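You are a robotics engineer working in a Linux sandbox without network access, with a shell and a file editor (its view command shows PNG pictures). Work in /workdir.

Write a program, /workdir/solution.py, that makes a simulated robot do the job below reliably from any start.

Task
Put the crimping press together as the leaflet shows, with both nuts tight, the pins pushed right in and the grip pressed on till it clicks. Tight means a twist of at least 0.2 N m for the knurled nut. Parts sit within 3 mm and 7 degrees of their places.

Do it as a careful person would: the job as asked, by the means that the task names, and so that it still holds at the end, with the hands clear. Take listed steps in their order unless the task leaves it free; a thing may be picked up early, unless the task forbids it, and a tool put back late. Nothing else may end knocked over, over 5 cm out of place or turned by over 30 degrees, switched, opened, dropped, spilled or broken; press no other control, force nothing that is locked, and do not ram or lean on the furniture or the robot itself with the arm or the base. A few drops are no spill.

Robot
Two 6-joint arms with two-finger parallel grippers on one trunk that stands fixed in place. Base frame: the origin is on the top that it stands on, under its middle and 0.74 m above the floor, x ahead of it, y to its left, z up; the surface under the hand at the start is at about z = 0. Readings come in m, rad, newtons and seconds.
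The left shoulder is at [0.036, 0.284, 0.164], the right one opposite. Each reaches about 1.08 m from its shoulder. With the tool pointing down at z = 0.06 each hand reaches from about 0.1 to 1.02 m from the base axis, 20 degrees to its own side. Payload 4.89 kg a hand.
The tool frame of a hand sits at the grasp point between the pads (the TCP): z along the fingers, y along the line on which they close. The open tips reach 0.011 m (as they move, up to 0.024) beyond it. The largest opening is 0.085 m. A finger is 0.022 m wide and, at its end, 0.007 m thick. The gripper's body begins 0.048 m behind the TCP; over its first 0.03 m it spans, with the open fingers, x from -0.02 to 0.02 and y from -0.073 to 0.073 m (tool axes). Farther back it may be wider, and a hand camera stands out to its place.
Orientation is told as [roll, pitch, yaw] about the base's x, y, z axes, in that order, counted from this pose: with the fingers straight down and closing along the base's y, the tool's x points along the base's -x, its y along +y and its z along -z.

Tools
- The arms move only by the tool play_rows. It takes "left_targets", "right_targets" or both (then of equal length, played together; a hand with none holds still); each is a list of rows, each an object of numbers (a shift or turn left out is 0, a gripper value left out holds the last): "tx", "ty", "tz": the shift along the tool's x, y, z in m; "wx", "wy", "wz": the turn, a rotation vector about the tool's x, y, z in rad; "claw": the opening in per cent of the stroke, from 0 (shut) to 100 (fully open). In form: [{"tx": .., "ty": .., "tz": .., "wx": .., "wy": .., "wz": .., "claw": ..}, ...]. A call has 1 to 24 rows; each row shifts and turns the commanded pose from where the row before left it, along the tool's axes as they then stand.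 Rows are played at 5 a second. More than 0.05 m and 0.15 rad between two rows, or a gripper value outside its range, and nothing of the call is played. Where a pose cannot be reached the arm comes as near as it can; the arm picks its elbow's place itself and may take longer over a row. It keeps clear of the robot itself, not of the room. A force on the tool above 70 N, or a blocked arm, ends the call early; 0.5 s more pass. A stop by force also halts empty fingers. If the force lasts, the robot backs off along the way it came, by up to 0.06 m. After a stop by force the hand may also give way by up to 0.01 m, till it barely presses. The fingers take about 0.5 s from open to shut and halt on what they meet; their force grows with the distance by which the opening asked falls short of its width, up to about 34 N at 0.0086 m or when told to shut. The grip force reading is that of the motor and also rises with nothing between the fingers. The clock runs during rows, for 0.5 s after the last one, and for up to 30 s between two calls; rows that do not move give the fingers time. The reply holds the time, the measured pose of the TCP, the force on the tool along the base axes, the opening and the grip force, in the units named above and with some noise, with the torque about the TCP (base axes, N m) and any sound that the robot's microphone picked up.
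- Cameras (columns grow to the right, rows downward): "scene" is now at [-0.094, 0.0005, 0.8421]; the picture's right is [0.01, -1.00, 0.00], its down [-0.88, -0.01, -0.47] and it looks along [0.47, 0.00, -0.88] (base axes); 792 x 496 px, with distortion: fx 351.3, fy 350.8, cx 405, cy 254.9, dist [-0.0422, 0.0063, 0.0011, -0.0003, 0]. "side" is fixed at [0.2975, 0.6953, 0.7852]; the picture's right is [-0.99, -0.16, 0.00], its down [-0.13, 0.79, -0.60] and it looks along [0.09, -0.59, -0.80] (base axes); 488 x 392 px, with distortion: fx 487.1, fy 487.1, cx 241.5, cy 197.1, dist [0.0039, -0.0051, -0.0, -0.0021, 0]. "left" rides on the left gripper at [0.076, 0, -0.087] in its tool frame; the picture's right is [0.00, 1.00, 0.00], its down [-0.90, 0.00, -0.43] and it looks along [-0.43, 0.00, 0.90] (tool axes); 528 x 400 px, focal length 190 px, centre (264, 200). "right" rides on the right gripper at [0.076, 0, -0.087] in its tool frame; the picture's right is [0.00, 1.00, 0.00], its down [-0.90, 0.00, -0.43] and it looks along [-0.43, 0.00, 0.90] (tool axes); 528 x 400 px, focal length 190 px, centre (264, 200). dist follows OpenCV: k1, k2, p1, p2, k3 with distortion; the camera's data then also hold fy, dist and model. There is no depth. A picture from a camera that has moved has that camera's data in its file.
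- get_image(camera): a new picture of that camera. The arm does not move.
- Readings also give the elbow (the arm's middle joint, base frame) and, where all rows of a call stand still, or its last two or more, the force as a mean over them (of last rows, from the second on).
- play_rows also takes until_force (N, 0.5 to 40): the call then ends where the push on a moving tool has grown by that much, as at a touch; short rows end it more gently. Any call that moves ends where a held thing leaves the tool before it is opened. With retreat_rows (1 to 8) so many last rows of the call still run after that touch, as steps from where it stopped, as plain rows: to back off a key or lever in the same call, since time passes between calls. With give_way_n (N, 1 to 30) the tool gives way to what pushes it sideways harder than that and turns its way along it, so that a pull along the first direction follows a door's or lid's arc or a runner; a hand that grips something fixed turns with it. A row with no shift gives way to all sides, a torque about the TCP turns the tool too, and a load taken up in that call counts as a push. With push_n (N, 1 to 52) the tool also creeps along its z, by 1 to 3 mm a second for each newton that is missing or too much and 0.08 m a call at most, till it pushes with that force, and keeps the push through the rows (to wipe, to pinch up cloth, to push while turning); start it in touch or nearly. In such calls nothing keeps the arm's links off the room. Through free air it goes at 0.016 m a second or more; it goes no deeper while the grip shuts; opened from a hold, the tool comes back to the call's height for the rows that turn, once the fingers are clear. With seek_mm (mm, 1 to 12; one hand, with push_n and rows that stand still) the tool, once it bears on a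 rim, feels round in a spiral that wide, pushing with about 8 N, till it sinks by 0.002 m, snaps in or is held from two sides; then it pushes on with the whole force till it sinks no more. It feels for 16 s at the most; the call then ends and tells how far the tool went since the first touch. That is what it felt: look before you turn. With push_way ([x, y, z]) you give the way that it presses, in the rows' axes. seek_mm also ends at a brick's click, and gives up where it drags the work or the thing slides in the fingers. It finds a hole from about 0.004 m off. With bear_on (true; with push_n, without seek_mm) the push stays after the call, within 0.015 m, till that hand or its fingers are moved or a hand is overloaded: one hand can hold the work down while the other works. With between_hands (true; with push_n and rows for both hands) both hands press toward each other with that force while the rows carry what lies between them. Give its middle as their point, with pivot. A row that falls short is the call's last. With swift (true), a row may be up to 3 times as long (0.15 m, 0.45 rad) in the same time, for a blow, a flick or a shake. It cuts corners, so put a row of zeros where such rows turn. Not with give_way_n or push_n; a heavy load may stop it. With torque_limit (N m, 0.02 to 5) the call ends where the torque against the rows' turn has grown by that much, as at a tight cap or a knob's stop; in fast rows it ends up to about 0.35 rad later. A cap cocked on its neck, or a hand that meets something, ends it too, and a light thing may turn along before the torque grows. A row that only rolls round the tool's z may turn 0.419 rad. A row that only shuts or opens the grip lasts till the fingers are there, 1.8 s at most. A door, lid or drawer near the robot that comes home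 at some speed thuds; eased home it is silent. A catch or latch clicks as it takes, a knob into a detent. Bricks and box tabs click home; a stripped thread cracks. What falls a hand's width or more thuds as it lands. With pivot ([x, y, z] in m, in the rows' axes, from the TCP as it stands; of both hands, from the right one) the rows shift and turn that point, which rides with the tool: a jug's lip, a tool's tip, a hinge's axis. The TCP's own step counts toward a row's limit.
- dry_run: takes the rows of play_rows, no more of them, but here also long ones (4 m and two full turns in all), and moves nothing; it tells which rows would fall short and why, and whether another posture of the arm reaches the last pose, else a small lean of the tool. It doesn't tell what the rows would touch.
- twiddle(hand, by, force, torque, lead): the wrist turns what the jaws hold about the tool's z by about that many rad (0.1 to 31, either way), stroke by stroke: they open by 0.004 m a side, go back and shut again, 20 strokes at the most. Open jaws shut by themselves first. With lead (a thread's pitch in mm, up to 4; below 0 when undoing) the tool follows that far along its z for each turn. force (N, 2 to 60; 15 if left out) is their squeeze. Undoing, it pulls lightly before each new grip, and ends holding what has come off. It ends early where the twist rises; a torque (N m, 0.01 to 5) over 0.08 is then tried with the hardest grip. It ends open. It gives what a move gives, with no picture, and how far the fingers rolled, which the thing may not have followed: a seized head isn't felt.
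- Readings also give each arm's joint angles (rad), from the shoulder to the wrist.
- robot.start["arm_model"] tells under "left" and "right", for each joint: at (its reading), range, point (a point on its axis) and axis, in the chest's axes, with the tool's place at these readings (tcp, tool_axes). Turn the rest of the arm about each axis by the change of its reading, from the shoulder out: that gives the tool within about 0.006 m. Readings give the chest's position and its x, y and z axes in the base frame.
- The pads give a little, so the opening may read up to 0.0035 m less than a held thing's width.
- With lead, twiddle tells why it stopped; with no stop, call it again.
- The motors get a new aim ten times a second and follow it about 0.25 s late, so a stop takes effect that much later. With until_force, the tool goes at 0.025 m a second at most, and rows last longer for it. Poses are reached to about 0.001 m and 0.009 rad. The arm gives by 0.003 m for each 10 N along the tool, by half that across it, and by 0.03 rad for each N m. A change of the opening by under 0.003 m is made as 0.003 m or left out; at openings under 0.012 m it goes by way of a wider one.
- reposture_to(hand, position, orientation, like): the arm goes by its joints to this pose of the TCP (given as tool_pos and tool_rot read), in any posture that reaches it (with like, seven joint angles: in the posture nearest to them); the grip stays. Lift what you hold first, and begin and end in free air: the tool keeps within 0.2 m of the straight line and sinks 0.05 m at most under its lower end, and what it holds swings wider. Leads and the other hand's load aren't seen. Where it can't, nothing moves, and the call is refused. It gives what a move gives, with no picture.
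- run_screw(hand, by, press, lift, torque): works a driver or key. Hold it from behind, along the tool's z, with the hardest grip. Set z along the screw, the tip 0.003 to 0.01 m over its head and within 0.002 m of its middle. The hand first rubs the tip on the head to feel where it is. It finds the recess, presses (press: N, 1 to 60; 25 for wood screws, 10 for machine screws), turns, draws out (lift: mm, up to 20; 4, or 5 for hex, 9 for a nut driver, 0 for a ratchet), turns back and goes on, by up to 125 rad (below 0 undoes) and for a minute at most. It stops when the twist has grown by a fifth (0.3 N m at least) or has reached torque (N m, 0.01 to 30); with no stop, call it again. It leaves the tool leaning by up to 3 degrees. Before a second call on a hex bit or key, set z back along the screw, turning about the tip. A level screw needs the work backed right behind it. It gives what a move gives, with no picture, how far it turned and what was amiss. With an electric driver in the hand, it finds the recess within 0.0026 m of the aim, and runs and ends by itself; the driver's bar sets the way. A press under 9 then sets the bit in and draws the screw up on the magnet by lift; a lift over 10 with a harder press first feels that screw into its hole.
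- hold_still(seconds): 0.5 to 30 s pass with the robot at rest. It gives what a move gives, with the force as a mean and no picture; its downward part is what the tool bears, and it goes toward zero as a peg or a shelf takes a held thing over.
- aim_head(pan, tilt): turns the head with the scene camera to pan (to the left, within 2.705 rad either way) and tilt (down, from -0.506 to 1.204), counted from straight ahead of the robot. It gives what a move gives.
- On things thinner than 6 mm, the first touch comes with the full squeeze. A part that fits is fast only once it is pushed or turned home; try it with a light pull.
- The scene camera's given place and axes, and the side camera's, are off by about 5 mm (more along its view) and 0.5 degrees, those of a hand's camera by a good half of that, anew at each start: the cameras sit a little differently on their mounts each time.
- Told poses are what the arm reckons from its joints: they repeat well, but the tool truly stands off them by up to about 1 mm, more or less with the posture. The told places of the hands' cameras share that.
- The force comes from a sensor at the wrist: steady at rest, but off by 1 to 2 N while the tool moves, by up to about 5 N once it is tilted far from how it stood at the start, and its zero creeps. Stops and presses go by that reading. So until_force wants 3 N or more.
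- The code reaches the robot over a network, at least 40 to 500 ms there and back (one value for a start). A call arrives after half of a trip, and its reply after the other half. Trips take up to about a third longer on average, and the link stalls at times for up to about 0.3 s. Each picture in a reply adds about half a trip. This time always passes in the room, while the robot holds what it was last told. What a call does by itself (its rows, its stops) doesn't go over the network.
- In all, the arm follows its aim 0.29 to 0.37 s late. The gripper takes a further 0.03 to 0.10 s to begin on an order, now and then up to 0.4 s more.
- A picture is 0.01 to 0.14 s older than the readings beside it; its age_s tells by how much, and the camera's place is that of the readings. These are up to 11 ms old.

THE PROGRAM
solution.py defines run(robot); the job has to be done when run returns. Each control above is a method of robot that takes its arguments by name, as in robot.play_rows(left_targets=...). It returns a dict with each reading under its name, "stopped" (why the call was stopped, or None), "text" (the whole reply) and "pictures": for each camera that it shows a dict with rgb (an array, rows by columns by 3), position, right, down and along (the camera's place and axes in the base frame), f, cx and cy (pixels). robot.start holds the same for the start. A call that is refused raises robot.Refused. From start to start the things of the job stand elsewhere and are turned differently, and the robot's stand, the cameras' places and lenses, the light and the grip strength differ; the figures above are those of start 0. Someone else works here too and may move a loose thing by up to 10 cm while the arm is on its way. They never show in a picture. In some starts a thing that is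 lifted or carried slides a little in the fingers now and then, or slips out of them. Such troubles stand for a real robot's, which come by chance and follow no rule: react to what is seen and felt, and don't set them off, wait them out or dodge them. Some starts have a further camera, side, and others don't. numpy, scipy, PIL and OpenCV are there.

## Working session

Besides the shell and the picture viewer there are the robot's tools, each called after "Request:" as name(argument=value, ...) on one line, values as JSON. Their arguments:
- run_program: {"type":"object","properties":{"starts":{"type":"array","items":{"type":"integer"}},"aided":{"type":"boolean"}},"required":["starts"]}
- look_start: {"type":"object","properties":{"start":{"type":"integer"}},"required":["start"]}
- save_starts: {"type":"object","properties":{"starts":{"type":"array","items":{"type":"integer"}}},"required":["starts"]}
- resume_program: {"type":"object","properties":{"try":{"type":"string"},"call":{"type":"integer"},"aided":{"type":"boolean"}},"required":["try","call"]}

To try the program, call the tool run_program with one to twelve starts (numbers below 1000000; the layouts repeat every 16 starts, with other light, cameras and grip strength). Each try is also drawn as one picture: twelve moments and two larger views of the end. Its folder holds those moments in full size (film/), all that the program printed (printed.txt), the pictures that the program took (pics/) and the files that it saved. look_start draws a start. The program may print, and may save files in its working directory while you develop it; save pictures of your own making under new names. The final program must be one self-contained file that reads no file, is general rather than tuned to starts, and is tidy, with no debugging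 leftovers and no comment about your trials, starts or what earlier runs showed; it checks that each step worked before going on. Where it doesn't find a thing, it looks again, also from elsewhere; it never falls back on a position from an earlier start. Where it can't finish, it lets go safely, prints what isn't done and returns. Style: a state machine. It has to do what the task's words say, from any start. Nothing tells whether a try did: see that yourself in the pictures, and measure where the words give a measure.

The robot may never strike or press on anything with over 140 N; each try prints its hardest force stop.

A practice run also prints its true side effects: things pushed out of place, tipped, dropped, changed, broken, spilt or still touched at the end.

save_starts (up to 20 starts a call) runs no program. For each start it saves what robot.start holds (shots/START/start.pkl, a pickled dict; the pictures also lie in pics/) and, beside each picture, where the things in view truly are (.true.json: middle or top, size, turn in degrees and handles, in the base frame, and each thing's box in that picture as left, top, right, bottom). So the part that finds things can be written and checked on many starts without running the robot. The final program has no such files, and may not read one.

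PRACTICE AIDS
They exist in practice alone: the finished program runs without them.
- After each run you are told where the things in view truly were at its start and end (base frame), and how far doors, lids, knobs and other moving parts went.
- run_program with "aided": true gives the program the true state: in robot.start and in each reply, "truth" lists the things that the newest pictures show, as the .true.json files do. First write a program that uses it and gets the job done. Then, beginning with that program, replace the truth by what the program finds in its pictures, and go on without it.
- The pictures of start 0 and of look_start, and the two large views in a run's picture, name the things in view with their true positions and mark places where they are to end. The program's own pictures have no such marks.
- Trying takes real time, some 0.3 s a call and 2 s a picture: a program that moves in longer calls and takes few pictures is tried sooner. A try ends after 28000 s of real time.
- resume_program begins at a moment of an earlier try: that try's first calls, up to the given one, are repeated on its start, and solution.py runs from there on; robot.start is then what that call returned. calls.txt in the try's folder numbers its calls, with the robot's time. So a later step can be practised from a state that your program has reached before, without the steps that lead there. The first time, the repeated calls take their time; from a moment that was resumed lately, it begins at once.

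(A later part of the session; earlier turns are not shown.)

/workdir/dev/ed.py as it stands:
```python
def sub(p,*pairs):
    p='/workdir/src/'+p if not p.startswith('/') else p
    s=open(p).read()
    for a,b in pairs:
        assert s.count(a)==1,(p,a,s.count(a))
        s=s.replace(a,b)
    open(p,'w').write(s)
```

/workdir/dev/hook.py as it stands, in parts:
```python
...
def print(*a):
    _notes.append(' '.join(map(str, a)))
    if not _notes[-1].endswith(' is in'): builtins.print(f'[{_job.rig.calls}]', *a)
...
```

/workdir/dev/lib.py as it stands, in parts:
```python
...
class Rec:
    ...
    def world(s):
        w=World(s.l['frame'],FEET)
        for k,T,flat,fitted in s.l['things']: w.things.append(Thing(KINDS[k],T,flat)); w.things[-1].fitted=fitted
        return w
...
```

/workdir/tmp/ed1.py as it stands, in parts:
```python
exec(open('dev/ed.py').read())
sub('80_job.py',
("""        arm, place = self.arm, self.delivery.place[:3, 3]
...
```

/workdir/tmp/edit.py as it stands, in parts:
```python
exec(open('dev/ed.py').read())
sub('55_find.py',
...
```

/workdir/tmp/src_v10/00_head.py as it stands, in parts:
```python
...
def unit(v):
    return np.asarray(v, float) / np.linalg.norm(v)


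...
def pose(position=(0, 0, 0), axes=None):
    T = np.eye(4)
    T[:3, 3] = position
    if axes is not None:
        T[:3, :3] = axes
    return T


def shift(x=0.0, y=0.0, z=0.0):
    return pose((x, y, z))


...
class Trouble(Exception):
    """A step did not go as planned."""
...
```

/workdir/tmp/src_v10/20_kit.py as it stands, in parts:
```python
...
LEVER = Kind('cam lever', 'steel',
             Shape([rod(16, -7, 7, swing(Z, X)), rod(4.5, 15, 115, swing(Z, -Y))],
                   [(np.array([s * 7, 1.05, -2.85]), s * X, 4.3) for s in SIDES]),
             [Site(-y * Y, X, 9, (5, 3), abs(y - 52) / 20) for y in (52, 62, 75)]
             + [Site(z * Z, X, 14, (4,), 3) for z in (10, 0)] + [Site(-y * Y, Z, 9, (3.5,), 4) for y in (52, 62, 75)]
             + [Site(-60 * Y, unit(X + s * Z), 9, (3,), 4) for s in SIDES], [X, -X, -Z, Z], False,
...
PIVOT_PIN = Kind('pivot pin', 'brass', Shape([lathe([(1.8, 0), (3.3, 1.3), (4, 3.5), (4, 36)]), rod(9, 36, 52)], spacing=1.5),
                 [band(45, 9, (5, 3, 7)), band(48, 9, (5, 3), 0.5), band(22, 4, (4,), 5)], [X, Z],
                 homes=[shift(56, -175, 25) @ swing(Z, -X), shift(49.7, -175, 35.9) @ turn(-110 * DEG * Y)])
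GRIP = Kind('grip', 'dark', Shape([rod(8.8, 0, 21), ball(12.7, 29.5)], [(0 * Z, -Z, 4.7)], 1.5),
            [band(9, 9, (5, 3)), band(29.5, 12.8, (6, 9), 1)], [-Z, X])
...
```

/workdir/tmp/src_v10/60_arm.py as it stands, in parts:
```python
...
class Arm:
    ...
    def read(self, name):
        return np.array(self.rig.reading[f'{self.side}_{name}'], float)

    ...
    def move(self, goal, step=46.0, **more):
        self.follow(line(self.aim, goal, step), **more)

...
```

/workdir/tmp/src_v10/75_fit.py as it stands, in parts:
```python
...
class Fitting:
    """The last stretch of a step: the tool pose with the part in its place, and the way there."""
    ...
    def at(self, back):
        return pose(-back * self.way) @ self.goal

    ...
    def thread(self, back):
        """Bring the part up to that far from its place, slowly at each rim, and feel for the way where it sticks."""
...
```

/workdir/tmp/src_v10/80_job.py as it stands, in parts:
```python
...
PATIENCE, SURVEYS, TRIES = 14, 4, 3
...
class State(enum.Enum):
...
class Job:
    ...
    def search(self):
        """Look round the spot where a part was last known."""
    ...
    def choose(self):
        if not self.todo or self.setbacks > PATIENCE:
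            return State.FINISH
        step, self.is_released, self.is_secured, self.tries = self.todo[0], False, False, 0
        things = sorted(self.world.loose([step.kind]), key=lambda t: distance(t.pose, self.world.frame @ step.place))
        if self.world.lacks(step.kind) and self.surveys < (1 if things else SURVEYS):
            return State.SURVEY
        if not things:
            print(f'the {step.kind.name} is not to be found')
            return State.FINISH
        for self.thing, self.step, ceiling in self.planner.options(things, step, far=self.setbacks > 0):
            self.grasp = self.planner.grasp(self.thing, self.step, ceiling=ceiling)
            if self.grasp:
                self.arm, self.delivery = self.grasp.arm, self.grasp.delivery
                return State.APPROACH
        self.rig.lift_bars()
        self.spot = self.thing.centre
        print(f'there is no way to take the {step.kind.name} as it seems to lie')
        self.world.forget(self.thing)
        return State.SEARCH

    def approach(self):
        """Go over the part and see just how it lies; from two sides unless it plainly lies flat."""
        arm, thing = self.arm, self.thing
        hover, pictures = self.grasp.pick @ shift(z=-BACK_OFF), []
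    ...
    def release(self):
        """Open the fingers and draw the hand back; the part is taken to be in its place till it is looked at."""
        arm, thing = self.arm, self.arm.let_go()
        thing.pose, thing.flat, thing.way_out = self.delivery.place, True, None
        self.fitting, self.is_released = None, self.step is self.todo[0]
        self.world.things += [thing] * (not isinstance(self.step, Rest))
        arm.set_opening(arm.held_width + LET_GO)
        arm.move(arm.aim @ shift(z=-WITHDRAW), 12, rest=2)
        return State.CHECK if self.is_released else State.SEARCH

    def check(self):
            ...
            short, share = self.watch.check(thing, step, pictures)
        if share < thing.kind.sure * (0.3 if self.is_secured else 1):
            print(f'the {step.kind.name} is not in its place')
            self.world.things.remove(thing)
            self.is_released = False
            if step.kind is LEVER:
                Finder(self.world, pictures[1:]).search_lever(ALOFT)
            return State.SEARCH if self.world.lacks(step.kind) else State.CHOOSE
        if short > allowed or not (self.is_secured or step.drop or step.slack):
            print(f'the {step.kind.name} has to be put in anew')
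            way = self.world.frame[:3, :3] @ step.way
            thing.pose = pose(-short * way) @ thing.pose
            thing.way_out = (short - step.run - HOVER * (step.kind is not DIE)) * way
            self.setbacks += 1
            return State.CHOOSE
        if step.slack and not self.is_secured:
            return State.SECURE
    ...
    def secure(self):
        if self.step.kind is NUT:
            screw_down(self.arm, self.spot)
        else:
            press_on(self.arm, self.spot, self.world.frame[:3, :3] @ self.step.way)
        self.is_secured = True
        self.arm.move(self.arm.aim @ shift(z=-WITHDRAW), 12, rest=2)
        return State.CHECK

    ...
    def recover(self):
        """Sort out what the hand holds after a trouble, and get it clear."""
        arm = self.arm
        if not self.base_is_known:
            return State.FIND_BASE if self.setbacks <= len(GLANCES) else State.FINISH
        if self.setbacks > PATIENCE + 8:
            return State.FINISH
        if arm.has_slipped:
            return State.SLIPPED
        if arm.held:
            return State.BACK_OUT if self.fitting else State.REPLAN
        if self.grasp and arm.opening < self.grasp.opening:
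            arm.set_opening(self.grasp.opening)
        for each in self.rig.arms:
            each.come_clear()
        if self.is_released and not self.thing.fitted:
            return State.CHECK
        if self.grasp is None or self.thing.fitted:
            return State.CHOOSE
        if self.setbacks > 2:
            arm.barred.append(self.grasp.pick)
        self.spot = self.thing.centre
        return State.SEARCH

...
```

```bash
cd /workdir && cp tmp/final_v4.py solution.py && awk '/== cam lever/{p=1} p' runs/033_start324/notes.txt | cut -c1-190 | head -120
```

```text
  [425 873s] == cam lever  right cost 3.5 hold 0.0 lean 0->0 short 0 [ 386. -296.   45.]
  [427 878s] refit 1 76 0.26 [ 0.04  0.18 -0.18] 0.2 True
  [430 883s] grip 8.8 9 <[-0.32 -0.27 -0.18] [-3  4 -3]> [0.1 0.7 2.5] 38.9
  [433 889s] TRUE held [ 0.93  0.06 -1.57] tilt 70 20.1
  [433 889s] frame 0.31 [0.43 0.61 0.44] [ 0.01  0.93 -1.32]
  [433 889s] in hand 64 87 0.25 0.32 drift 2.0 <[ 0.04 -0.58  2.25] [ 1 -4  1]>
  [435 892s] advance 27 left 27.06 <[-0.04  0.25 -0.  ] [-3  4 -3]> [0.2 0.1 0.9] [-0.06  0.04  0.02]
  [436 893s] advance 20 left 23.36 <[-0.34 -0.85  0.  ] [ 7 -3  6]> [-0.4  0.1  1.5] [-0.03 -0.05 -0.01]
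  [437 894s] advance 20 left 22.96 <[-0.2 -0.1 -0. ] [  7 -10   6]> [0.3 0.4 2.8] [-0.06  0.02 -0.01]
  [438 903s] seek stopped in row 2 (right hand): it sank and bears again, or is held from two sides; the commanded pose is now the measured one left -5.04 <[ 0.91  3.51 -0.  ] [  -4 -146  -6
INSERT: play_rows was refused: row 1 steps farther than a row can; nothing moved
  [442 907s] TRUE held [ 1.15 -0.41 -2.27] tilt 88 19.9
  [442 907s] frame 0.25 [0.37 0.99 0.72] [ 0.01  0.87 -1.22]
  [442 907s] in hand 5 74 0.02 0.24 drift 12.3 <[-0.02 -2.52 12.2 ] [231 -12  -1]>
  [444 913s] frame 0.21 [0.27 0.05 0.46] [ 0.08 -0.12 -0.06]
  [444 913s] witness -23 75 -0.05 0.14 <[-0.18 -3.97 18.22] [329 -25  -1]>
the cam lever has slid in the fingers
  [447 921s] advance 27 left 27.44 <[-0.71 -0.32 -0.25] [6 1 4]> [-1.1 -0.2  0.4] [ 0.08 -0.13  0.05]
  [448 923s] advance 20 left 24.64 <[0.14 0.07 0.05] [-2 -3 -1]> [-0.7 -0.1  0.3] [ 0.06 -0.07  0.04]
  [449 924s] advance 20 left 22.85 <[-0.18  0.9  -0.04] [-3 -9 -5]> [-1.  -0.1  0.8] [ 0.07 -0.05  0.05]
  [450 932s] seek stopped in row 2 (right hand): it sank and bears again, or is held from two sides; the commanded pose is now the measured one left -5.35 <[2.48 3.98 0.94] [  31 -147  -64]>
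INSERT: play_rows was refused: row 1 steps farther than a row can; nothing moved
  [454 936s] TRUE held [ 0.43  0.49 -3.13] tilt 87 20.1
  [454 936s] frame 0.39 [-0.06  0.29  0.09] [-0.    0.16 -0.51]
  [454 936s] in hand 26 71 0.09 0.25 drift 19.2 <[ 0.77 -8.82 26.99] [598 -10 -15]>
  [456 944s] frame 0.2 [0.24 0.   0.48] [ 0.51 -0.49 -0.27]
  [456 944s] witness -13 73 -0.03 0.16 <[ 0.61 -3.   18.1 ] [360   0 -10]>
the cam lever has slid in the fingers
  [459 952s] advance 27 left 26.46 <[-0.33 -0.26 -0.28] [ 6 -5 -3]> [-1.5 -0.3 -0.3] [ 0.1  -0.12  0.16]
  [460 953s] advance 20 left 24.86 <[-0.18 -0.16 -0.15] [-5 -1 -7]> [-2.6 -0.2 -0.2] [ 0.07 -0.14  0.21]
  [461 954s] advance 20 left 24.36 <[-0.15  0.1  -0.13] [-6 -1 -2]> [-2.1  0.4  0.1] [ 0.04 -0.07  0.15]
  [462 962s] seek stopped in row 2 (right hand): it sank and bears again, or is held from two sides; the commanded pose is now the measured one left -3.34 <[1.36 5.91 1.28] [  28 -142  -16]>
  [463 963s] advance -7.9353744507496415 left -3.54 <[0.08 0.1  0.07] [  25 -132  -15]> [-0.8 -0.9  0.9] [ 0.24 -0.06  0.07]
RELEASE: the right hand did not get through: it is off its way
  [468 968s] frame 0.27 [-0.03  0.81  0.03] [-0.03 -0.03  0.63]
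  [468 968s] check [10.13  0.03 -0.38] [10.85  0.03 -1.03]
  [472 974s] frame 0.27 [-0.03  0.81  0.03] [-0.03 -0.03  0.63]
  [472 974s] frame 0.28 [0.06 0.46 0.03] [-0.02  0.06 -1.11]
  [472 974s] frame 0.24 [0.1  0.17 0.37] [ 0.26 -1.42  0.61]
  [472 974s] check [-33.59  -0.04  -0.09] [-36.76  -0.05  -0.86]
the cam lever is not in its place
  [479 1003s] gone pivot pin [ 300.22 -240.12   24.63] 0.36 [ 296.22 -239.68   27.08]
  [479 1003s] search [264.28 -66.22 154.89] lacks ['cam lever']
  [515 1079s] survey [270.29 -64.94  -0.4 ] lacks ['cam lever']
  [545 1156s] survey [270.29 -64.94  -0.4 ] lacks []
  [545 1156s] == cam lever  right cost 19.4 hold 4.0 lean 35->15 short 0 [ 267. -111.  169.]
  [550 1193s] refit 2 270 0.34 [-0.18  1.46 -0.65] 0.3 True
  [553 1199s] grip 8.8 9 <[-0.38  0.66  0.62] [-5  1 -1]> [0.1 0.4 1.3] 39.4
  [556 1204s] TRUE held [1.03 0.01 0.75] tilt 95 89.7
  [556 1204s] frame 0.26 [-0.   -0.43 -0.2 ] [-0.02  1.53 -3.22]
  [556 1204s] in hand 46 72 0.17 0.24 drift 4.9 <[12.2  -4.31  0.34] [  10  -15 -241]>
  [558 1212s] frame 0.21 [0.86 0.46 0.48] [ 1.81 -1.62 -1.62]
  [558 1212s] witness 90 94 0.2 0.21 <[0.11 0.09 0.46] [  9   4 -12]>
  [561 1217s] advance 13 left 13.45 <[ 0.11 -0.26  0.03] [4 4 3]> [-0.7  0.1  1.3] [ 0.03 -0.06  0.05]
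  [562 1219s] advance 6 left 5.75 <[-0.18 -0.36 -0.05] [-5 -5  1]> [-0.5  0.3  0.7] [-0.03 -0.03  0.04]
  [563 1220s] advance 4.0 left 3.75 <[-1.04 -0.15 -0.28] [-5 -5  1]> [-0.5  0.   0.5] [ 0.   -0.03  0.02]
  [564 1222s] advance -4.2 left 0.75 <[-0.56 -0.36 -0.15] [-5 -5  1]> [-1.1  1.3  2.8] [-0.09 -0.13  0.05]
  [573 1241s] search [413.33 139.63  62.98] lacks []
  [573 1241s] == cam lever REST left cost 25.2 hold 4.0 lean 45->45 short 6 [413.  91.  59.]
  [578 1252s] refit 2 223 0.28 [ 1.05 -0.91  0.13] 0.5 True
  [581 1258s] grip 8.8 9 <[-0.2   0.01 -0.06] [ 0 -2  2]> [-0.7  0.7  4.4] 39.2
  [585 1269s] advance 6 left 6.69 <[ 0.3   0.15 -0.16] [ 0  2 -3]> [2.7 0.8 0.3] [ 0.1   0.14 -0.26]
  [594 1287s] search [217.61 189.67  24.5 ] lacks []
  [594 1287s] == cam lever  left cost 8.2 hold 3.0 lean 25->0 short 8 [260. 163.  20.]
  [599 1315s] refit 2 298 0.41 [0.4  0.08 0.37] 0.2 True
  [602 1321s] grip 14.1 14 <[-0.15 -0.56 -0.11] [-4  2 -2]> [1.1 0.1 0.7] 38.9
  [605 1327s] TRUE held [0.33 0.   0.56] tilt 70 19.9
  [605 1327s] frame 0.31 [ 0.55 -0.11  0.14] [ 0.02 -1.75 -1.41]
  [605 1327s] in hand 68 74 0.35 0.38 drift 3.0 <[ 0.19 -0.24  0.63] [73 -7  9]>
  [607 1332s] frame 0.28 [-0.53  0.3   0.5 ] [-0.46 -2.52  1.01]
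  [607 1332s] witness 113 120 0.34 0.36 <[ 0.3  -0.24  0.3 ] [  7 -13  -1]>
  [610 1339s] advance 27 left 27.01 <[-0.29  0.17  0.  ] [-3 -2  0]> [ 0.7  0.7 -1.1] [-0.06  0.09 -0.02]
  [611 1340s] advance 20 left 19.61 <[-0.39 -0.05  0.  ] [-3 -1  0]> [ 0.4  0.5 -1.1] [-0.01  0.06 -0.02]
  [612 1342s] advance 8 left 7.41 <[ 0.01  0.01 -0.  ] [-3 -1  0]> [ 0.3  0.8 -1. ] [-0.06  0.05 -0.01]
  [615 1345s] frame 0.24 [ 0.73  0.15 -0.11] [ 0.01 -1.45 -1.77]
  [615 1345s] check [100.84   0.37   0.02] [101.53   0.37  -0.85]
the cam lever is in
  [615 1345s] == pivot pin  right cost 9.8 hold 5.5 lean 8->30 short 0.0 [ 296. -240.   27.]
  [620 1373s] refit 2 170 0.45 [ 0.17 -0.51  0.01] 1.7 True
  [623 1378s] grip 17.6 18 <[ 0.05 -0.52  0.51] [ 7 -7 -2]> [-1.4  0.5  3.1] 38.2
  [626 1386s] TRUE held [ 0.15  1.18 -0.63] tilt 88 90.2
  [626 1386s] frame 0.22 [ 0.56 -0.58  0.18] [ 0.4  -0.02 -1.26]
  [626 1386s] in hand 64 102 0.33 0.5 drift 2.1 <[-9.9   1.01 -3.5 ] [ 20 -39   9]>
  [628 1392s] frame 0.22 [ 0.63  0.05 -0.48] [-1.18 -2.17 -1.76]
  [628 1392s] witness 55 72 0.19 0.25 <[ 4.77  0.95 -1.07] [  14 -136   -9]>
the pivot pin has slid in the fingers
  [631 1400s] advance 39 left 38.32 <[ 0.42  0.34 -0.55] [-1  2  1]> [0.  0.5 2.4] [-0.13 -0.2   0.07]
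  [632 1402s] advance 32 left 34.72 <[-0.26 -0.14  0.33] [-1  2  1]> [-1.3  1.   2.7] [-0.16 -0.24  0.1 ]
  [633 1403s] advance 32 left 34.72 <[-0.  -0.1 -0. ] [-1  2  1]> [-1.5  1.   2.7] [-0.16 -0.24  0.12]
  [634 1411s] seek stopped in row 2 (right hand): it sank and bears again, or is held from two sides; the commanded pose is now the measured one left 16.42 <[ 1.11  2.21 -1.41] [-5 18 -8]>
  [635 1412s] advance 4.0 left 15.13 <[-0.42  0.21  0.56] [ 2  5 -3]> [ 2.2  0.4 -0.5] [-0.09 -0.27  0.05]
  [636 1413s] advance 4.0 left 14.33 <[-0.31 -0.19  0.4 ] [ 2  7 -3]> [1.3 0.7 0.6] [-0.11 -0.24  0.08]
  [637 1422s] seek stopped in row 2 (right hand): it sank and bears again, or is held from two sides; the commanded pose is now the measured one left 1.03 <[-1.67 -0.96  2.16] [ 2 28 -7]>
  [638 1423s] advance -5.8 left 1.23 <[-0.18  0.    0.24] [-4  3 -5]> [-1.8  0.2  3.3] [-0.06 -0.31  0.1 ]
  [641 1426s] frame 0.34 [ 0.95  0.06 -0.01] [0.01 0.02 1.67]
  [641 1426s] check [-0.65 -0.01  0.02] [34.23  0.3   3.66]
the pivot pin is in
  [641 1426s] == grip  right cost 4.5 hold 0.0 lean 8->10 short 0.0 [ 318. -375.   21.]
  [643 1432s] refit 1 112 0.7 [ 0.24  0.51 -0.42] 1.7 True
  [646 1436s] grip 17.6 18 <[-0.6  -0.55 -0.19] [ 2 -4 -4]> [-0.7  0.6  3.2] 39.2
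DROP grip 7 10 [ 298. -228.  191.]
  [650 1442s] TRUE []
TRUE []
ALIGN: the grip slipped from the fingers
  [661 1461s] search [ 293.88 -242.3   174.9 ] lacks []
  [661 1461s] == grip  right cost 4.1 hold 0.0 lean 8->10 short 0.0 [ 319. -294.   21.]
  [665 1470s] refit 2 240 0.79 [ 0.38 -0.67  0.2 ] 0.8 True
  [668 1475s] grip 18.0 18 <[-0.01  0.27 -0.41] [-5  1 -2]> [-1.2  0.8  3.5] 39.1
  [671 1480s] frame 0.27 [0.59 0.77 0.3 ] [-0.    0.14 -0.36]
  [671 1480s] in hand 173 182 0.86 0.91 drift 0.4 <[-1.18  0.09 -0.62] [-1 16 -4]>
  [673 1483s] advance 24 left 23.48 <[ 0.1  -0.21  0.56] [ 1  5 -3]> [-1.1  0.5  2.3] [ 0.   -0.15  0.03]
  [674 1485s] advance 17 left 18.7 <[-0.11 -0.4  -0.63] [ 1 -4 -3]> [-1.4 -0.1  3.2] [ 0.08 -0.18  0.04]
  [675 1486s] advance 17 left 18.27 <[-0.05  0.   -0.26] [ 1 -4 -3]> [-1.3  0.3  3.1] [ 0.06 -0.16  0.03]
  [676 1487s] advance 7 left 7.11 <[-0.1  -0.39 -0.59] [ 1 -4 -3]> [-1.8  0.4  2.3] [ 0.01 -0.25  0.05]
  [677 1489s] advance -2.4 left 1.82 <[-0.07 -0.09 -0.39] [ 1 -4 -3]> [-1.4 -1.3  2.8] [ 0.05 -0.18  0.03]
  [680 1493s] frame 0.25 [0.61 0.72 0.17] [-0.    0.12 -0.47]
  [680 1493s] check [140.6    0.85   0.61] [137.9    0.83   1.17]
  [684 1499s] frame 0.25 [0.61 0.72 0.17] [-0.    0.12 -0.47]
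  [684 1499s] frame 0.31 [0.85 0.34 0.08] [-0.17  0.92 -1.99]
  [684 1499s] frame 0.27 [ 0.4  -0.11  0.48] [ 0.01 -0.02 -0.04]
```

```bash
cd /workdir && cat src/75_fit.py; grep -n "def play" -A42 src/60_arm.py
```

```text
# ---------------------------------------------------------------- putting a held part in its place

HOVER = 6.0
PITCH, TIGHT = 1.25, 0.2
WOUND_UP = 2.85


class Fitting:
    """The last stretch of a step: the tool pose with the part in its place, and the way there."""

    def __init__(self, arm, step, frame, delivery):
        self.arm, self.step, self.short, self.name = arm, step, delivery.short, step.kind.name
        self.way = frame[:3, :3] @ step.way
        self.goal = delivery.place @ inverse(arm.held_at)

    def at(self, back):
        return pose(-back * self.way) @ self.goal

    @property
    def start(self):
        return shift(z=HOVER) @ self.at(self.step.run) if self.step is LEAFLET[0] else self.at(self.step.run + HOVER)

    @property
    def left(self):
        """How far the part still is from its place."""
        return (self.goal - self.arm.pose)[:3, 3] @ self.way

    def follow_hand(self):
        """Take the sideways position to which the part has guided the hand as the true one."""
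        self.goal = pose((self.arm.pose - self.at(self.left))[:3, 3]) @ self.goal

    def seek(self):
        self.arm.seek(self.way, 10.0)
        note('seek', self.arm.rig.reading['stopped'], 'left', round(self.left, 2), off(self.at(self.left), self.arm.pose))
        self.follow_hand()

    def advance(self, back, force, step):
        """Go on up to that far from the place, or till something pushes back; tells whether it got there."""
        self.arm.feel(self.at(back), force, step, via=self.at((self.goal - self.arm.aim)[:3, 3] @ self.way))
        note('advance', back, 'left', round(self.left, 2), off(self.at(self.left), self.arm.pose), self.arm.read('wrist_force'), self.arm.read('wrist_torque'))
        return self.left < back + 1.5

    def thread(self, back):
        """Bring the part up to that far from its place, slowly at each rim, and feel for the way where it sticks."""
        stops = [b for entry in self.step.entries for b in (entry + 3, entry - 4) if b > back] + [back]
        for k, stop in enumerate(stops):
            remedies = [self.follow_hand, self.seek, self.seek]
            while self.left > stop + 1.5 and not self.advance(stop, 6.0, 2.0 if k % 2 or self.left - stop < 8 else 5.0):
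                if not remedies:
                    raise Trouble(f'the {self.name} sticks {self.left:.0f} mm short of its place')
                remedies.pop(0)()
            if not k:
                self.arm.aim = self.arm.pose

    def level(self):
        """Stand the die on the base before its slot and take it anew, so that it lies level in the fingers."""
        arm, width = self.arm, self.arm.held_width
        arm.feel(shift(z=-5) @ self.at(self.step.run), 3.0, 1.5)
        part, held = self.at(self.step.run) @ arm.held_at, arm.let_go()
        arm.set_opening(width + 5)
        arm.aim = arm.pose
        arm.set_opening(0)
        part[:2, 3] += (arm.pose - self.at(self.step.run))[:2, 3]
        arm.take(held, inverse(arm.pose) @ part)
        note('level', off(self.at(self.step.run), arm.pose), arm.read('wrist_force'))
        self.goal = shift(z=arm.pose[2, 3] - self.goal[2, 3] + 0.15) @ self.goal

    def push_home(self, push):
        """Push till the part bears; tells whether it is home."""
        arm = self.arm
        self.advance(min(self.step.slack, self.left) - 3 - push / 2.5, push, 1.2)
        bears = arm.rig.reading['stopped'] or -arm.read('wrist_force') @ self.way > 4
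        if not arm.rig.reading['stopped']:
            arm.move(arm.pose)
        return bears and self.left < self.step.slack + 2.5

    def put(self):
        """Bring the part home, or as near as the hand may go."""
        step = self.step
        if isinstance(step, Rest):
            self.advance(self.short or -25, 3.0, 2.0)
            return
        if step.kind is DIE:
            self.level()
        self.thread(self.short or step.slack + 4)
        if not self.short and not any(self.push_home(more * step.push) for more in (1.0, 1.4)):
            raise Trouble(f'the {self.name} stopped {self.left - step.slack:.1f} mm short of its place')

    def back_out(self):
        """Draw the part back to the start; tells whether it came."""
        return self.arm.feel(self.at(self.step.run + HOVER * (self.step.kind is not DIE)), 15.0) < 3


def turn_nut(arm, by, step, torque):
    """Take the nut anew and turn it on; tells whether the twist rose to that torque."""
    arm.roll_to(WOUND_UP, PITCH, 35.0)
    arm.set_opening(0)
    arm.aim = arm.pose
    if abs(arm.opening - 26) > 2.5:
        raise Trouble('the fingers missed the nut')
    stopped = arm.roll_to(WOUND_UP - by, PITCH, step=step, torque_limit=torque)['stopped']
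    note('turn', by, torque, round(WOUND_UP - arm.spin, 2), arm.read('wrist_force'), arm.read('wrist_torque'), arm.read('grasp_force'), bool(stopped), arm.rig.heard)
    return 'torque' in (stopped or '')


def screw_down(arm, place):
    """Run a nut that stands on its stud down in long strokes, then tighten it slowly, well past the twist that is asked."""
    over = pose(place + (6.5 + tip_reach(26)) * Z, (swing(arm.aim[:3, 2], -Z) @ arm.aim)[:3, :3])
    arm.travel(shift(z=30) @ over, 35.0)
    if arm.feel(over, 4.0, 5.0) > 2:
        raise Trouble('the fingers met something over the nut')
    spin = arm.spin
    is_tight = any(turn_nut(arm, 2 * WOUND_UP, 0.41, 0.75 * TIGHT) and turn_nut(arm, 1.1, 0.05, TIGHT) for _ in range(12))
    for _ in range(4):
        if not is_tight or turn_nut(arm, 1.1, 0.05, 1.8 * TIGHT):
            break
    arm.set_opening(35.0)
    arm.aim = arm.pose
    arm.roll_to(spin)
    if not is_tight:
        raise Trouble('the nut does not get tight')


def press_on(arm, place, way):
    """Push the grip along its rod with the side of the shut fingers, till it clicks."""
    down, end = unit(way * way[2] - Z), place - GRIP.shape.corners[:, 2].max() * way
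    arm.set_opening(0)
    touches = [pose(end - 11 * way + (8 - tip_reach(0)) * down, np.column_stack([s * way, cross(down, s * way), down]))
               for s in SIDES]
    for touch in sorted(touches, key=lambda T: twist(T, arm.aim)):
        start = pose(-14 * way) @ touch
        poses = arm.route(arm.aim, start, 0)
        if poses:
            arm.follow(poses)
            for force in (22.0, 28.0):
                arm.feel(pose(11 * way) @ touch, force, 1.2)
                note('press', off(touch, arm.pose), arm.read('wrist_force'), arm.rig.reading['stopped'], arm.rig.heard)
                arm.move(start)
                if re.search('snap|click', arm.rig.heard):
                    return
    raise Trouble('the grip does not click')
91:    def play(self, poses, opening=None, **options):
92-        """One call of rows through the poses; gives the reply."""
93-        rows = self.rows(poses)
94-        if opening is not None:
95-            rows[0]['claw'] = float(np.clip(100 * opening / STROKE, 0, 100))
96-        reply = self.rig.call('play_rows', **{f'{self.side}_targets': rows}, **options)
97-        self.aim = self.aim_after(reply['stopped'], [self.aim] + poses)
98-        if self.has_slipped:
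99-            raise Trouble(f'the {self.held.kind.name} slipped from the fingers')
100-        if 'out of reach' in reply['text'] and not reply['stopped']:
101-            self.barred.append(self.aim)
102-            self.aim = self.pose
103-            if distance(self.aim, poses[-1]) > 2 or twist(self.aim, poses[-1]) > 0.03:
104-                raise OutOfReach(f'the {self.side} arm fell short')
105-        return reply
106-
107-    def aim_after(self, stopped, poses):
108-        """The commanded pose after a call that began at the first of the poses."""
109-        if not stopped:
110-            return poses[-1]
111-        row = re.search(r"row (\d+).*lies on the row's line", stopped)
112-        A, B = poses[min(int(row[1]), len(poses) - 1) - 1:][:2] if row else (self.pose, self.pose)
113-        if distance(A, B) < 0.2:
114-            return self.pose
115-        way = unit((B - A)[:3, 3])
116-        return pose(way * (way @ (self.pose - A)[:3, 3])) @ A
117-
118-    def follow(self, poses, opening=None, rest=0):
119-        """Go through the poses in free air."""
120-        poses = poses + poses[-1:] * rest
121-        for k in range(0, len(poses), 24):
122-            stopped = self.play(poses[k:k + 24], None if k else opening)['stopped']
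123-            if stopped or distance(self.pose, self.aim) > 5 or twist(self.pose, self.aim) > 0.04:
124-                self.play(line(self.aim, self.pose)[:24])
125-                raise Trouble(f'the {self.side} hand did not get through: {stopped or "it is off its way"}')
126-
127-    def move(self, goal, step=46.0, **more):
128-        self.follow(line(self.aim, goal, step), **more)
129-
130-    def feel(self, goal, force, step=4.0, via=None):
131-        """Go straight toward a pose till something pushes back that hard; gives the distance that is left."""
132-        poses = line(self.aim if via is None else via, goal, step)
133-        for k in range(0, len(poses), 24):
```

```bash
cd /workdir && for f in runs/02[4-9]_*/notes.txt runs/03[013]_*/notes.txt; do grep -B3 "the pivot pin is in" $f | grep " check " | tail -1 | sed 's/.*check//' ; done | head -70 | paste - - | cut -c1-150; echo; echo "lever seeks:"; for f in runs/0[23][0-9]_*/notes.txt; do awk -v f=$f '/== /{p=($0~/cam lever  /)} p&&/seek/{print f, substr($0,1,16), substr($0,index($0,"left"))}' $f; done | cut -c1-150; sed -n '/== spring seat/,/put in anew/p' runs/033_start325/notes.txt | head -40 | cut -c1-170
```

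```text
 [60.56  0.48  0.23] [60.56  0.48  0.23]	 [66.51  0.5   0.27] [66.43  0.5  -0.04]
 [54.85  0.56  0.32] [54.85  0.56  0.32]	 [58.35  0.54  0.4 ] [58.35  0.54  0.4 ]
 [55.26  0.53  0.36] [55.26  0.53  0.36]	 [55.16  0.52  0.4 ] [55.16  0.52  0.4 ]
 [58.97  0.56  0.6 ] [58.97  0.56  0.6 ]	 [62.39  0.59  0.59] [62.39  0.59  0.59]
 [59.41  0.47  0.29] [59.19  0.47  0.41]	 [57.48  0.54  0.63] [57.48  0.54  0.63]
 [47.86  0.54  0.14] [47.86  0.54  0.14]	 [44.23  0.43  0.62] [44.4   0.43  0.68]
 [72.5   0.57  0.11] [72.64  0.57  0.48]	 [86.74  0.67  0.33] [87.43  0.67  0.78]
 [58.24  0.57  0.61] [58.24  0.57  0.61]	 [57.94  0.54  0.23] [57.94  0.54  0.23]
 [50.54  0.49  0.08] [50.54  0.49  0.08]	 [49.65  0.47  0.75] [49.64  0.47  0.83]
 [77.47  0.6   0.02] [77.47  0.6   0.02]	 [73.62  0.57  0.55] [73.62  0.57  0.55]
 [58.17  0.56  0.34] [58.17  0.56  0.34]	 [46.56  0.54 -0.03] [47.44  0.54 -0.22]
 [38.55  0.45 -0.01] [38.55  0.45 -0.01]	 [56.15  0.53  0.31] [56.15  0.53  0.31]
 [-0.65 -0.01  0.02] [34.23  0.3   3.66]	 [79.74  0.67  0.21] [80.26  0.68  3.56]
 [59.33  0.56  0.4 ] [59.33  0.56  0.4 ]	

lever seeks:
runs/033_start324/notes.txt   [438 903s] see left -5.04 <[ 0.91  3.51 -0.  ] [  -4 -146  -69]>
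runs/033_start324/notes.txt   [450 932s] see left -5.35 <[2.48 3.98 0.94] [  31 -147  -64]>
runs/033_start324/notes.txt   [462 962s] see left -3.34 <[1.36 5.91 1.28] [  28 -142  -16]>
  [66 148s] == spring seat  right cost 5.5 hold 0.0 lean 0->0 short 54.0 [211.   8.  15.]
  [70 164s] refit 1 104 0.54 [-0.53 -0.13 -0.18] 0.0 True
  [73 170s] grip 24.0 24 <[-0.48 -0.63 -0.06] [ 4 -3 -1]> [-0.8  0.6  0.4] 32.6
DROP spring seat 12 12 [321. 112. 192.]
  [77 176s] TRUE [([321, 112, 126], 15), ([423, 300, 15], 0)]
TRUE [([321, 112, 126], 15), ([423, 300, 15], 0)]
ALIGN: the spring seat slipped from the fingers
  [84 186s] frame 0.3 [ 0.28 -0.8   0.08] [ 0.2  -0.   -0.73]
  [84 186s] check [-24.24  -0.28   0.18] [45.32  0.31 89.72]
  [88 195s] frame 0.3 [ 0.28 -0.8   0.08] [ 0.2  -0.   -0.73]
  [88 195s] frame 0.34 [ 0.41 -0.64  0.02] [ 0.34  0.11 -1.86]
  [88 195s] frame 0.29 [ 0.47 -0.81 -0.43] [-1.99 -1.73  0.98]
  [88 195s] check [-69.62  -0.27   0.54] [132.61   0.25  89.13]
the spring seat has to be put in anew
  [88 195s] == spring seat  left cost 4.8 hold 0.0 lean 0->0 short 54.0 [320. 111. 128.]
  [93 212s] grip 13.2 24 <[ 0.03  3.04 -3.3 ] [-11   1   0]> [ 2.2 10.3  8.7] 33.0
PICK: the fingers missed the spring seat
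  [102 235s] gone spring seat [319.98 111.48 128.36] -0.14 [332.01 120.54 127.54]
  [102 235s] search [319.98 111.48 128.36] lacks ['spring seat']
  [136 296s] gone crimping punch [194.27 252.51  24.87] 0.18 [198.58 252.18  25.29]
  [136 296s] survey [319.89  35.7    0.1 ] lacks []
  [136 296s] == spring seat  right cost 13.2 hold 0.0 lean 40->50 short 8.0 [368.  10.  45.]
  [141 328s] refit 2 -25 -0.08 [-2.16 -1.61 -2.84] 14.2 False
the spring seat is not where it was
  [147 340s] search [368.13  10.13  44.94] lacks ['spring seat']
  [147 340s] == spring seat  left cost 5.2 hold 0.6 lean 0->0 short 52.0 [423. 301.  15.]
  [153 364s] refit 2 174 0.5 [-0.41 -0.17  0.54] 0.1 True
  [156 370s] grip 24.0 24 <[-0.22  0.04 -0.11] [5 2 2]> [-0.5 -0.1  0.1] 32.3
  [159 376s] TRUE held [-0.26 -1.4   0.75] tilt 0 0.1
  [159 376s] frame 0.26 [-0.13  0.68 -0.11] [-1.66  0.05  2.41]
  [159 376s] in hand 102 129 0.42 0.55 drift 0.7 <[ 3.14 -0.21 -3.94] [ -5 -64  -2]>
  [161 379s] advance 126.0 left 126.43 <[0.29 0.01 0.  ] [0 0 1]> [ 0.1 -0.8  0.3] [0.09 0.01 0.01]
  [162 381s] advance 119.0 left 118.43 <[-0.72  0.2  -0.  ] [0 0 1]> [-0.6  0.5  0.2] [-0.11 -0.11 -0.02]
  [163 382s] advance 95.0 left 94.13 <[-0.16  0.01 -0.  ] [0 0 1]> [ 0.1 -0.4  0.7] [ 0.06 -0.01 -0.01]
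  [164 384s] advance 88.0 left 87.23 <[-0.07 -0.29 -0.  ] [0 0 1]> [-0.9 -0.1  0.6] [ 0.04 -0.01 -0.01]
  [165 386s] advance 52.0 left 51.33 <[0.27 0.11 0.  ] [0 0 1]> [ 0.  -0.3  0.6] [ 0.01 -0.01  0.01]
  [168 390s] frame 0.25 [0.03 0.37 0.  ] [-0.44  0.02  1.2 ]
  [168 390s] check [9.32 0.08 0.1 ] [17.88  0.15 10.03]
  [172 400s] frame 0.25 [0.03 0.37 0.  ] [-0.44  0.02  1.2 ]
  [172 400s] frame 0.27 [0.48 0.13 0.7 ] [ 1.14  0.4  -0.81]
```

```bash
cd /workdir && sed -n 60,90p src/60_arm.py; sed -n 133,175p src/60_arm.py; sed -n 1,75p dev/mk.py | head -60
```

```text
    # ------------------------------------------------------------ what the hand holds

    def take(self, thing, held_at):
        self.held, self.held_at, self.held_width = thing, held_at, self.opening
        self.rig.world.in_hand = [thing]

    def let_go(self):
        """Strike the held thing off, and give it."""
        thing, self.held, self.rig.world.in_hand = self.held, None, []
        return thing

    @property
    def hold(self):
        return Hold(0.0, inverse(self.held_at), self.held_width)

    @property
    def has_slipped(self):
        return self.held is not None and self.opening < self.held_width - 2.5

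    @property
    def screen(self):
        """The hand and wrist, as bodies that may stand in another camera's way."""
        return [(hand_shape(round(self.opening)), self.pose), (WRIST, self.pose)]

    # ------------------------------------------------------------ playing rows

    def rows(self, poses):
        steps = [inverse(A) @ B for A, B in zip([self.aim] + poses, poses)]
        return [dict(zip(('tx', 'ty', 'tz', 'wx', 'wy', 'wz'), np.r_[S[:3, 3] / 1000, turn_of(S)].round(6).tolist()))
                for S in steps]

        for k in range(0, len(poses), 24):
            if self.play(poses[k:k + 24], until_force=force)['stopped']:
                break
        return distance(self.pose, goal)

    def seek(self, way, force, width=4):
        """Feel round for a hole while pushing along a way."""
        self.play([self.aim] * 2, push_n=force, seek_mm=width, push_way=(way @ self.aim[:3, :3]).round(4).tolist())
        self.aim = self.pose

    def set_opening(self, opening):
        self.play([self.aim] * 2, opening)

    def roll_to(self, spin, lead=0.0, opening=None, step=0.41, **options):
        """Roll the hand till its last joint stands at that angle, going `lead` along the tool for each turn."""
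        by = self.spin - spin
        shares = np.linspace(0, 1, min(int(abs(by) / step) + 2, 24))[0 if opening is not None else 1:]
        return self.play([self.aim @ turn(a * Z) @ shift(z=lead * a / (2 * np.pi)) for a in by * shares], opening, **options)

    def look(self):
        shot = self.rig.call('get_image', camera=self.side)['pictures'][self.side]
        self.aim = self.pose
        robot = [(TRUNK, np.eye(4)), *self.linkage.root(self.pose), *self.other.linkage.root(self.other.pose)]
        return Picture(shot, self.pose, self.mount, self.opening, robot)

    # ------------------------------------------------------------ keeping clear

    def body(self, T=None):
        """Balls that fill the arm's root, its forearm, and its wrist and hand; None if T is out of reach."""
        posture = self.linkage.solve(self.pose if T is None else T, strict=T is not None)
        T = self.pose if T is None else T
        if posture is None:
            return None
        root, fore, wrist = self.linkage.links(T, posture)
        return root, fore, np.vstack([wrist, placed(T, ROUGH_HAND)])

    def parked_balls(self):
        return np.vstack(self.body(self.parking))

    def neighbours(self, parked=False):
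        """Balls that fill the head's pole, and the other arm with its load."""
        other = self.other
#!/usr/bin/env python3
"""mk.py [run_dir done] [stop=N] [extra.py]: build solution.py with the dev hook; prints the call to resume from."""
import sys,glob,pickle,base64,ast
a=sys.argv[1:]; s=''.join(open(f).read() for f in sorted(glob.glob('/workdir/src/*.py')))+open('/workdir/dev/hook.py').read()
for x in [x for x in a if x.startswith('stop=')]: s=s.replace('STOP_AT = 99','STOP_AT = '+x[5:]); a.remove(x)
for x in [x for x in a if x.startswith('skip=')]: s=s.replace('SKIP = []','SKIP = ['+x[5:]+']'); a.remove(x)
for x in [x for x in a if x.endswith('.py')]: s+='\n'+open(x).read(); a.remove(x)
if a:
    d=glob.glob(f'/workdir/runs/{a[0]}*')[0]; snaps=[k for k in pickle.load(open(d+'/dev.pkl','rb'))['snaps'] if k['done']==int(a[1])]
    k=snaps[int(a[2]) if len(a)>2 else 0]
    s=s.replace('RESUME = None','RESUME = '+repr(base64.b64encode(pickle.dumps(k)).decode())); print(d,'call',k['calls'])
ast.parse(s); open('/workdir/solution.py','w').write(s); print(s.count('\n'),'lines')
```

```bash
cd /workdir && python3 - <<'E'
exec(open('dev/ed.py').read())
sub('75_fit.py',('''    def advance(self, back, force, step):
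''','''    def sidestep(self, by):
        """Lift the lever off the cheek that it bears on and move it across; it would swing in the fingers under a seeking push."""
        back = self.left + 2.5
        self.arm.move(self.at(back))
        self.goal = pose(by * (self.goal @ self.arm.held_at)[:3, 0]) @ self.goal
        self.arm.move(self.at(back), rest=1)

    def remedies(self):
        """What to try, in turn, where the part sticks."""
        sidesteps = [functools.partial(self.sidestep, by) for by in (-0.7, 1.4, -2.1, 2.8)]
        return [self.follow_hand] + (sidesteps if self.step.kind is LEVER else [self.seek] * 2)

    def advance(self, back, force, step):
'''),
("remedies = [self.follow_hand, self.seek, self.seek]","remedies = self.remedies()"),
('''def press_on(arm, place, way):
    """Push the grip along its rod with the side of the shut fingers, till it clicks."""
    down, end = unit(way * way[2] - Z), place - GRIP.shape.corners[:, 2].max() * way
''','''def press_on(arm, kind, place, way):
    """Push the grip or the pivot pin home with the side of the shut fingers; the grip has to click."""
    down, end = unit(way * way[2] - Z), place - kind.shape.corners[:, 2].max() * way
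'''),
("for force in (22.0, 28.0):","for force in (22.0, 28.0) if kind is GRIP else (10.0,):"),
("if re.search('snap|click', arm.rig.heard):","if kind is not GRIP or re.search('snap|click', arm.rig.heard):"),
("raise Trouble('the grip does not click')","raise Trouble(f'the {kind.name} cannot be pressed home')"))
sub('80_job.py',("press_on(self.arm, self.spot, self","press_on(self.arm, self.step.kind, self.spot, self"),
("""        self.fitting, self.is_released = None, self.step is self.todo[0]
""","""        self.fitting, self.is_released, self.tries = None, self.step is self.todo[0], 0
"""),
("""        if short > allowed or not (self.is_secured""","""        if step.kind is PIVOT_PIN and 1.8 < short < 10 and self.tries < TRIES:
            print(f'the {step.kind.name} is not right in')
            self.tries += 1
            return State.SECURE
        if short > allowed or not (self.is_secured"""),
("""        self.spot = self.thing.centre
        return State.SEARCH

    def slipped""","""        self.spot = self.thing.centre
        if self.thing.way_out is not None and self.thing in self.world.things:
            self.step, self.is_released = self.todo[0], True
            self.thing.pose, self.thing.way_out = self.world.frame @ self.step.place, None
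            return State.CHECK
        return State.SEARCH

    def slipped"""),
('''        """Sort out what the hand holds after a trouble, and get it clear."""
''','''        """Sort out what the hand holds after a trouble, and get it clear.  A part that was half in may have gone home."""
'''))
E
grep -n "way_out" src/*.py dev/hook.py; grep -n "class Thing" -A16 src/40_world.py; cat > dev/e16.py <<'E'
# force a lever that misses its slot, and a pivot pin that stays short
_put = Fitting.put
def put(self):
    if self.step.kind is LEVER and not isinstance(self.step, Rest):
        self.goal = shift(x=0.5) @ self.goal; self.arm.move(self.start, rest=1)
    if self.step.kind is PIVOT_PIN and not isinstance(self.step, Rest):
        self.thread(3.5); return
    return _put(self)
Fitting.put = put
E
python3 dev/mk.py 033_start324 14 dev/e16.py
```

```text
src/40_world.py:10:        self.fitted, self.way_out = False, None
src/60_arm.py:239:        def way_out(T):
src/60_arm.py:244:        A, B = way_out(start), way_out(goal)
src/80_job.py:106:        if thing.way_out is not None:
src/80_job.py:148:        if arm.feel(pose(35 * Z if thing.way_out is None else thing.way_out) @ arm.aim, 20.0, 5.0) > 5:
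src/80_job.py:185:        thing.pose, thing.flat, thing.way_out = self.delivery.place, True, None
src/80_job.py:216:            thing.way_out = (short - step.run - HOVER * (step.kind is not DIE)) * way
src/80_job.py:261:        if self.thing.way_out is not None and self.thing in self.world.things:
src/80_job.py:263:            self.thing.pose, self.thing.way_out = self.world.frame @ self.step.place, None
5:class Thing:
6-    """One part, with its pose as last seen."""
7-
8-    def __init__(self, kind, T, flat=True):
9-        self.kind, self.shape, self.pose, self.flat = kind, kind.shape, T, flat
10-        self.fitted, self.way_out = False, None
11-
12-    @property
13-    def centre(self):
14-        return apply(self.pose, self.shape.middle)
15-
16-    @property
17-    def marks(self):
18-        """Some points on its surface."""
19-        return apply(self.pose, self.shape.skin[::len(self.shape.skin) // 30, :3])
20-
21-
/workdir/runs/033_start324 call 425
2445 lines
```

Request:
resume_program(try="033_start324", call=425, aided=true)

```text
start 324: the program ran to its end; ended at 998 s after 66 calls; force stops 0; side effects: none; picture: runs/034_start324/film.png
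truly, at the start (base frame, m): anvil die middle [0.202, 0.155, 0.02], turned 71.0 degrees; die pin middle [0.413, 0.115, 0.057], turned -90.0 degrees; spring seat middle [0.449, 0.206, 0.015], turned 158.0 degrees; return spring middle [0.484, 0.262, 0.011], turned 87.0 degrees; guide bush middle [0.351, -0.123, 0.019], turned 146.0 degrees; spring seat middle [0.389, 0.248, 0.015], turned 18.0 degrees; return spring middle [0.186, 0.253, 0.029], turned 0.0 degrees; guide bush middle [0.409, 0.081, 0.019], turned 66.0 degrees; ram plate middle [0.31, 0.339, 0.015], turned 109.0 degrees; crimping punch middle [0.263, 0.102, 0.034], turned 58.0 degrees; thrust cap middle [0.261, -0.418, 0.025], turned -103.0 degrees; press head middle [0.4, -0.065, 0.029], turned -90.0 degrees; cam lever middle [0.385, -0.297, 0.047], turned -90.0 degrees; pivot pin middle [0.3, -0.24, 0.025], turned -90.0 degrees; knurled nut middle [0.238, -0.216, 0.017], turned -176.0 degrees; knurled nut middle [0.205, -0.28, 0.017], turned -90.0 degrees
truly, at the end (base frame, m): anvil die middle [0.271, -0.065, 0.044], turned 90.0 degrees; die pin middle [0.244, -0.065, 0.035], turned -58.0 degrees; spring seat middle [0.27, 0.011, 0.039], turned 139.0 degrees; return spring middle [0.271, -0.14, 0.065], turned -173.0 degrees; guide bush middle [0.271, 0.011, 0.094], turned 104.0 degrees; spring seat middle [0.27, -0.141, 0.039], turned 30.0 degrees; return spring middle [0.27, 0.012, 0.065], turned 73.0 degrees; guide bush middle [0.27, -0.141, 0.094], turned 158.0 degrees; ram plate middle [0.27, -0.065, 0.097], turned 90.0 degrees; crimping punch middle [0.27, -0.065, 0.089], turned 92.0 degrees; thrust cap middle [0.27, -0.065, 0.124], turned -160.0 degrees; press head middle [0.27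, -0.064, 0.145], turned -90.0 degrees; cam lever middle [0.27, -0.111, 0.173], turned -91.0 degrees; pivot pin middle [0.264, -0.064, 0.152], turned -90.0 degrees; knurled nut middle [0.27, 0.011, 0.146], turned 133.0 degrees; knurled nut middle [0.27, -0.141, 0.146], turned -155.0 degrees
[491] the press is assembled
[491] clock 998.0 real 276 cpu 17
```

```bash
cd /workdir; cut -c1-170 runs/034_start324/notes.txt | head -32
```

```text
  [425 873s] == cam lever  right cost 3.5 hold 0.0 lean 0->0 short 0 [ 386. -296.   45.]
  [427 878s] refit 1 59 0.2 [-0.1  -0.17 -0.16] 0.3 True
  [430 883s] grip 8.8 9 <[ 0.23 -0.19 -0.36] [ 1 -1 -5]> [ 0.9 -0.4  2. ] 38.8
  [433 888s] TRUE held [ 0.73 -0.67 -1.45] tilt 70 19.9
  [433 888s] frame 0.35 [0.   0.48 0.35] [ 0.01  0.64 -0.89]
  [433 888s] in hand 70 94 0.27 0.37 drift 1.4 <[ 0.12 -1.49 -0.64] [-38   2  -1]>
  [436 892s] advance 27 left 26.87 <[-0.61  0.06  0.  ] [1 2 1]> [-0.1  0.5  0.5] [-0.13 -0.02  0.01]
  [437 894s] advance 20 left 20.77 <[-0.01 -0.34  0.  ] [-3  2 -5]> [-3.  -0.3  1.6] [-0.02  0.08  0.16]
  [438 895s] advance 4.0 left 4.57 <[-0.01 -0.13  0.  ] [-3  2 -5]> [-4.   0.7  2.1] [-0.09  0.09  0.17]
  [439 897s] advance -4.6 left -1.13 <[-0.21  0.18  0.  ] [-3  0 -5]> [-0.4  1.   2.5] [-0.16  0.08  0.05]
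  [442 900s] frame 0.27 [0.17 0.53 0.27] [ 0.01 -0.85  1.61]
  [442 900s] check [123.82   0.41   0.05] [127.66   0.41   4.81]
the cam lever is in
  [442 900s] == pivot pin  right cost 3.6 hold 0.5 lean 0->0 short 0.0 [ 300. -240.   25.]
  [446 910s] refit 2 151 0.4 [-3.93 -0.31  2.86] 23.2 False
  [450 919s] grip 18.0 18 <[-0.54 -0.62 -0.38] [-1  4  4]> [-0.1 -0.2  1.3] 39.4
  [453 926s] TRUE held [0.2  0.04 0.37] tilt 88 90.1
  [453 926s] frame 0.24 [ 0.17 -0.39  0.08] [ 0.66 -0.   -1.39]
  [453 926s] in hand 102 110 0.48 0.51 drift 2.0 <[-6.14  0.16 -1.31] [ 4 68  2]>
  [455 931s] frame 0.22 [ 0.54 -0.3   0.02] [-2.06 -3.88 -1.79]
  [455 931s] witness 130 131 0.4 0.41 <[-0.58  0.2  -0.37] [ 4 14  1]>
  [458 938s] advance 39 left 39.02 <[ 0.07  0.37 -0.2 ] [4 0 0]> [-0.3 -0.6  2.3] [ 0.03 -0.12 -0.01]
  [459 940s] advance 32 left 34.52 <[ 0.   -0.23 -0.  ] [ 4  3 -1]> [-0.7  0.7  1.6] [-0.06 -0.07  0.04]
  [460 942s] advance 32 left 34.42 <[ 0.03  0.1  -0.09] [ 4  5 -1]> [-0.8  0.5  1.1] [-0.05 -0.04  0.03]
  [461 947s] seek stopped in row 2 (right hand): it sank and bears again, or is held from two sides; the commanded pose is now the measured one left -0.58 <[-0.22  0.75  
  [464 950s] frame 0.32 [ 0.36 -0.1   0.09] [-0.43 -0.02  1.64]
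  [464 950s] check [57.19  0.54  0.7 ] [57.19  0.54  0.7 ]
the pivot pin is in
  [464 950s] == grip  right cost 4.5 hold 0.0 lean 8->10 short 0.0 [ 318. -375.   21.]
  [466 955s] refit 1 109 0.68 [ 0.12  0.41 -0.38] 2.4 True
  [469 960s] grip 17.6 18 <[ 0.05 -0.65  0.22] [0 2 0]> [0.4 0.7 2.2] 39.0
  [472 966s] frame 0.21 [0.3  0.56 0.22] [-0.01 -0.29  0.76]
```

```bash
cd /workdir && cat > dev/e16.py <<'E'
_put = Fitting.put
def put(self):
    if self.step.kind is LEVER and not isinstance(self.step, Rest):
        self.goal = shift(x=1.5) @ self.goal; self.arm.move(self.start, rest=1)
    _put(self)
    if self.step.kind is PIVOT_PIN and not isinstance(self.step, Rest):
        self.arm.move(self.at(4.2), rest=1)
Fitting.put = put
E
python3 dev/mk.py 033_start324 14 dev/e16.py
```

```text
/workdir/runs/033_start324 call 425
2444 lines
```

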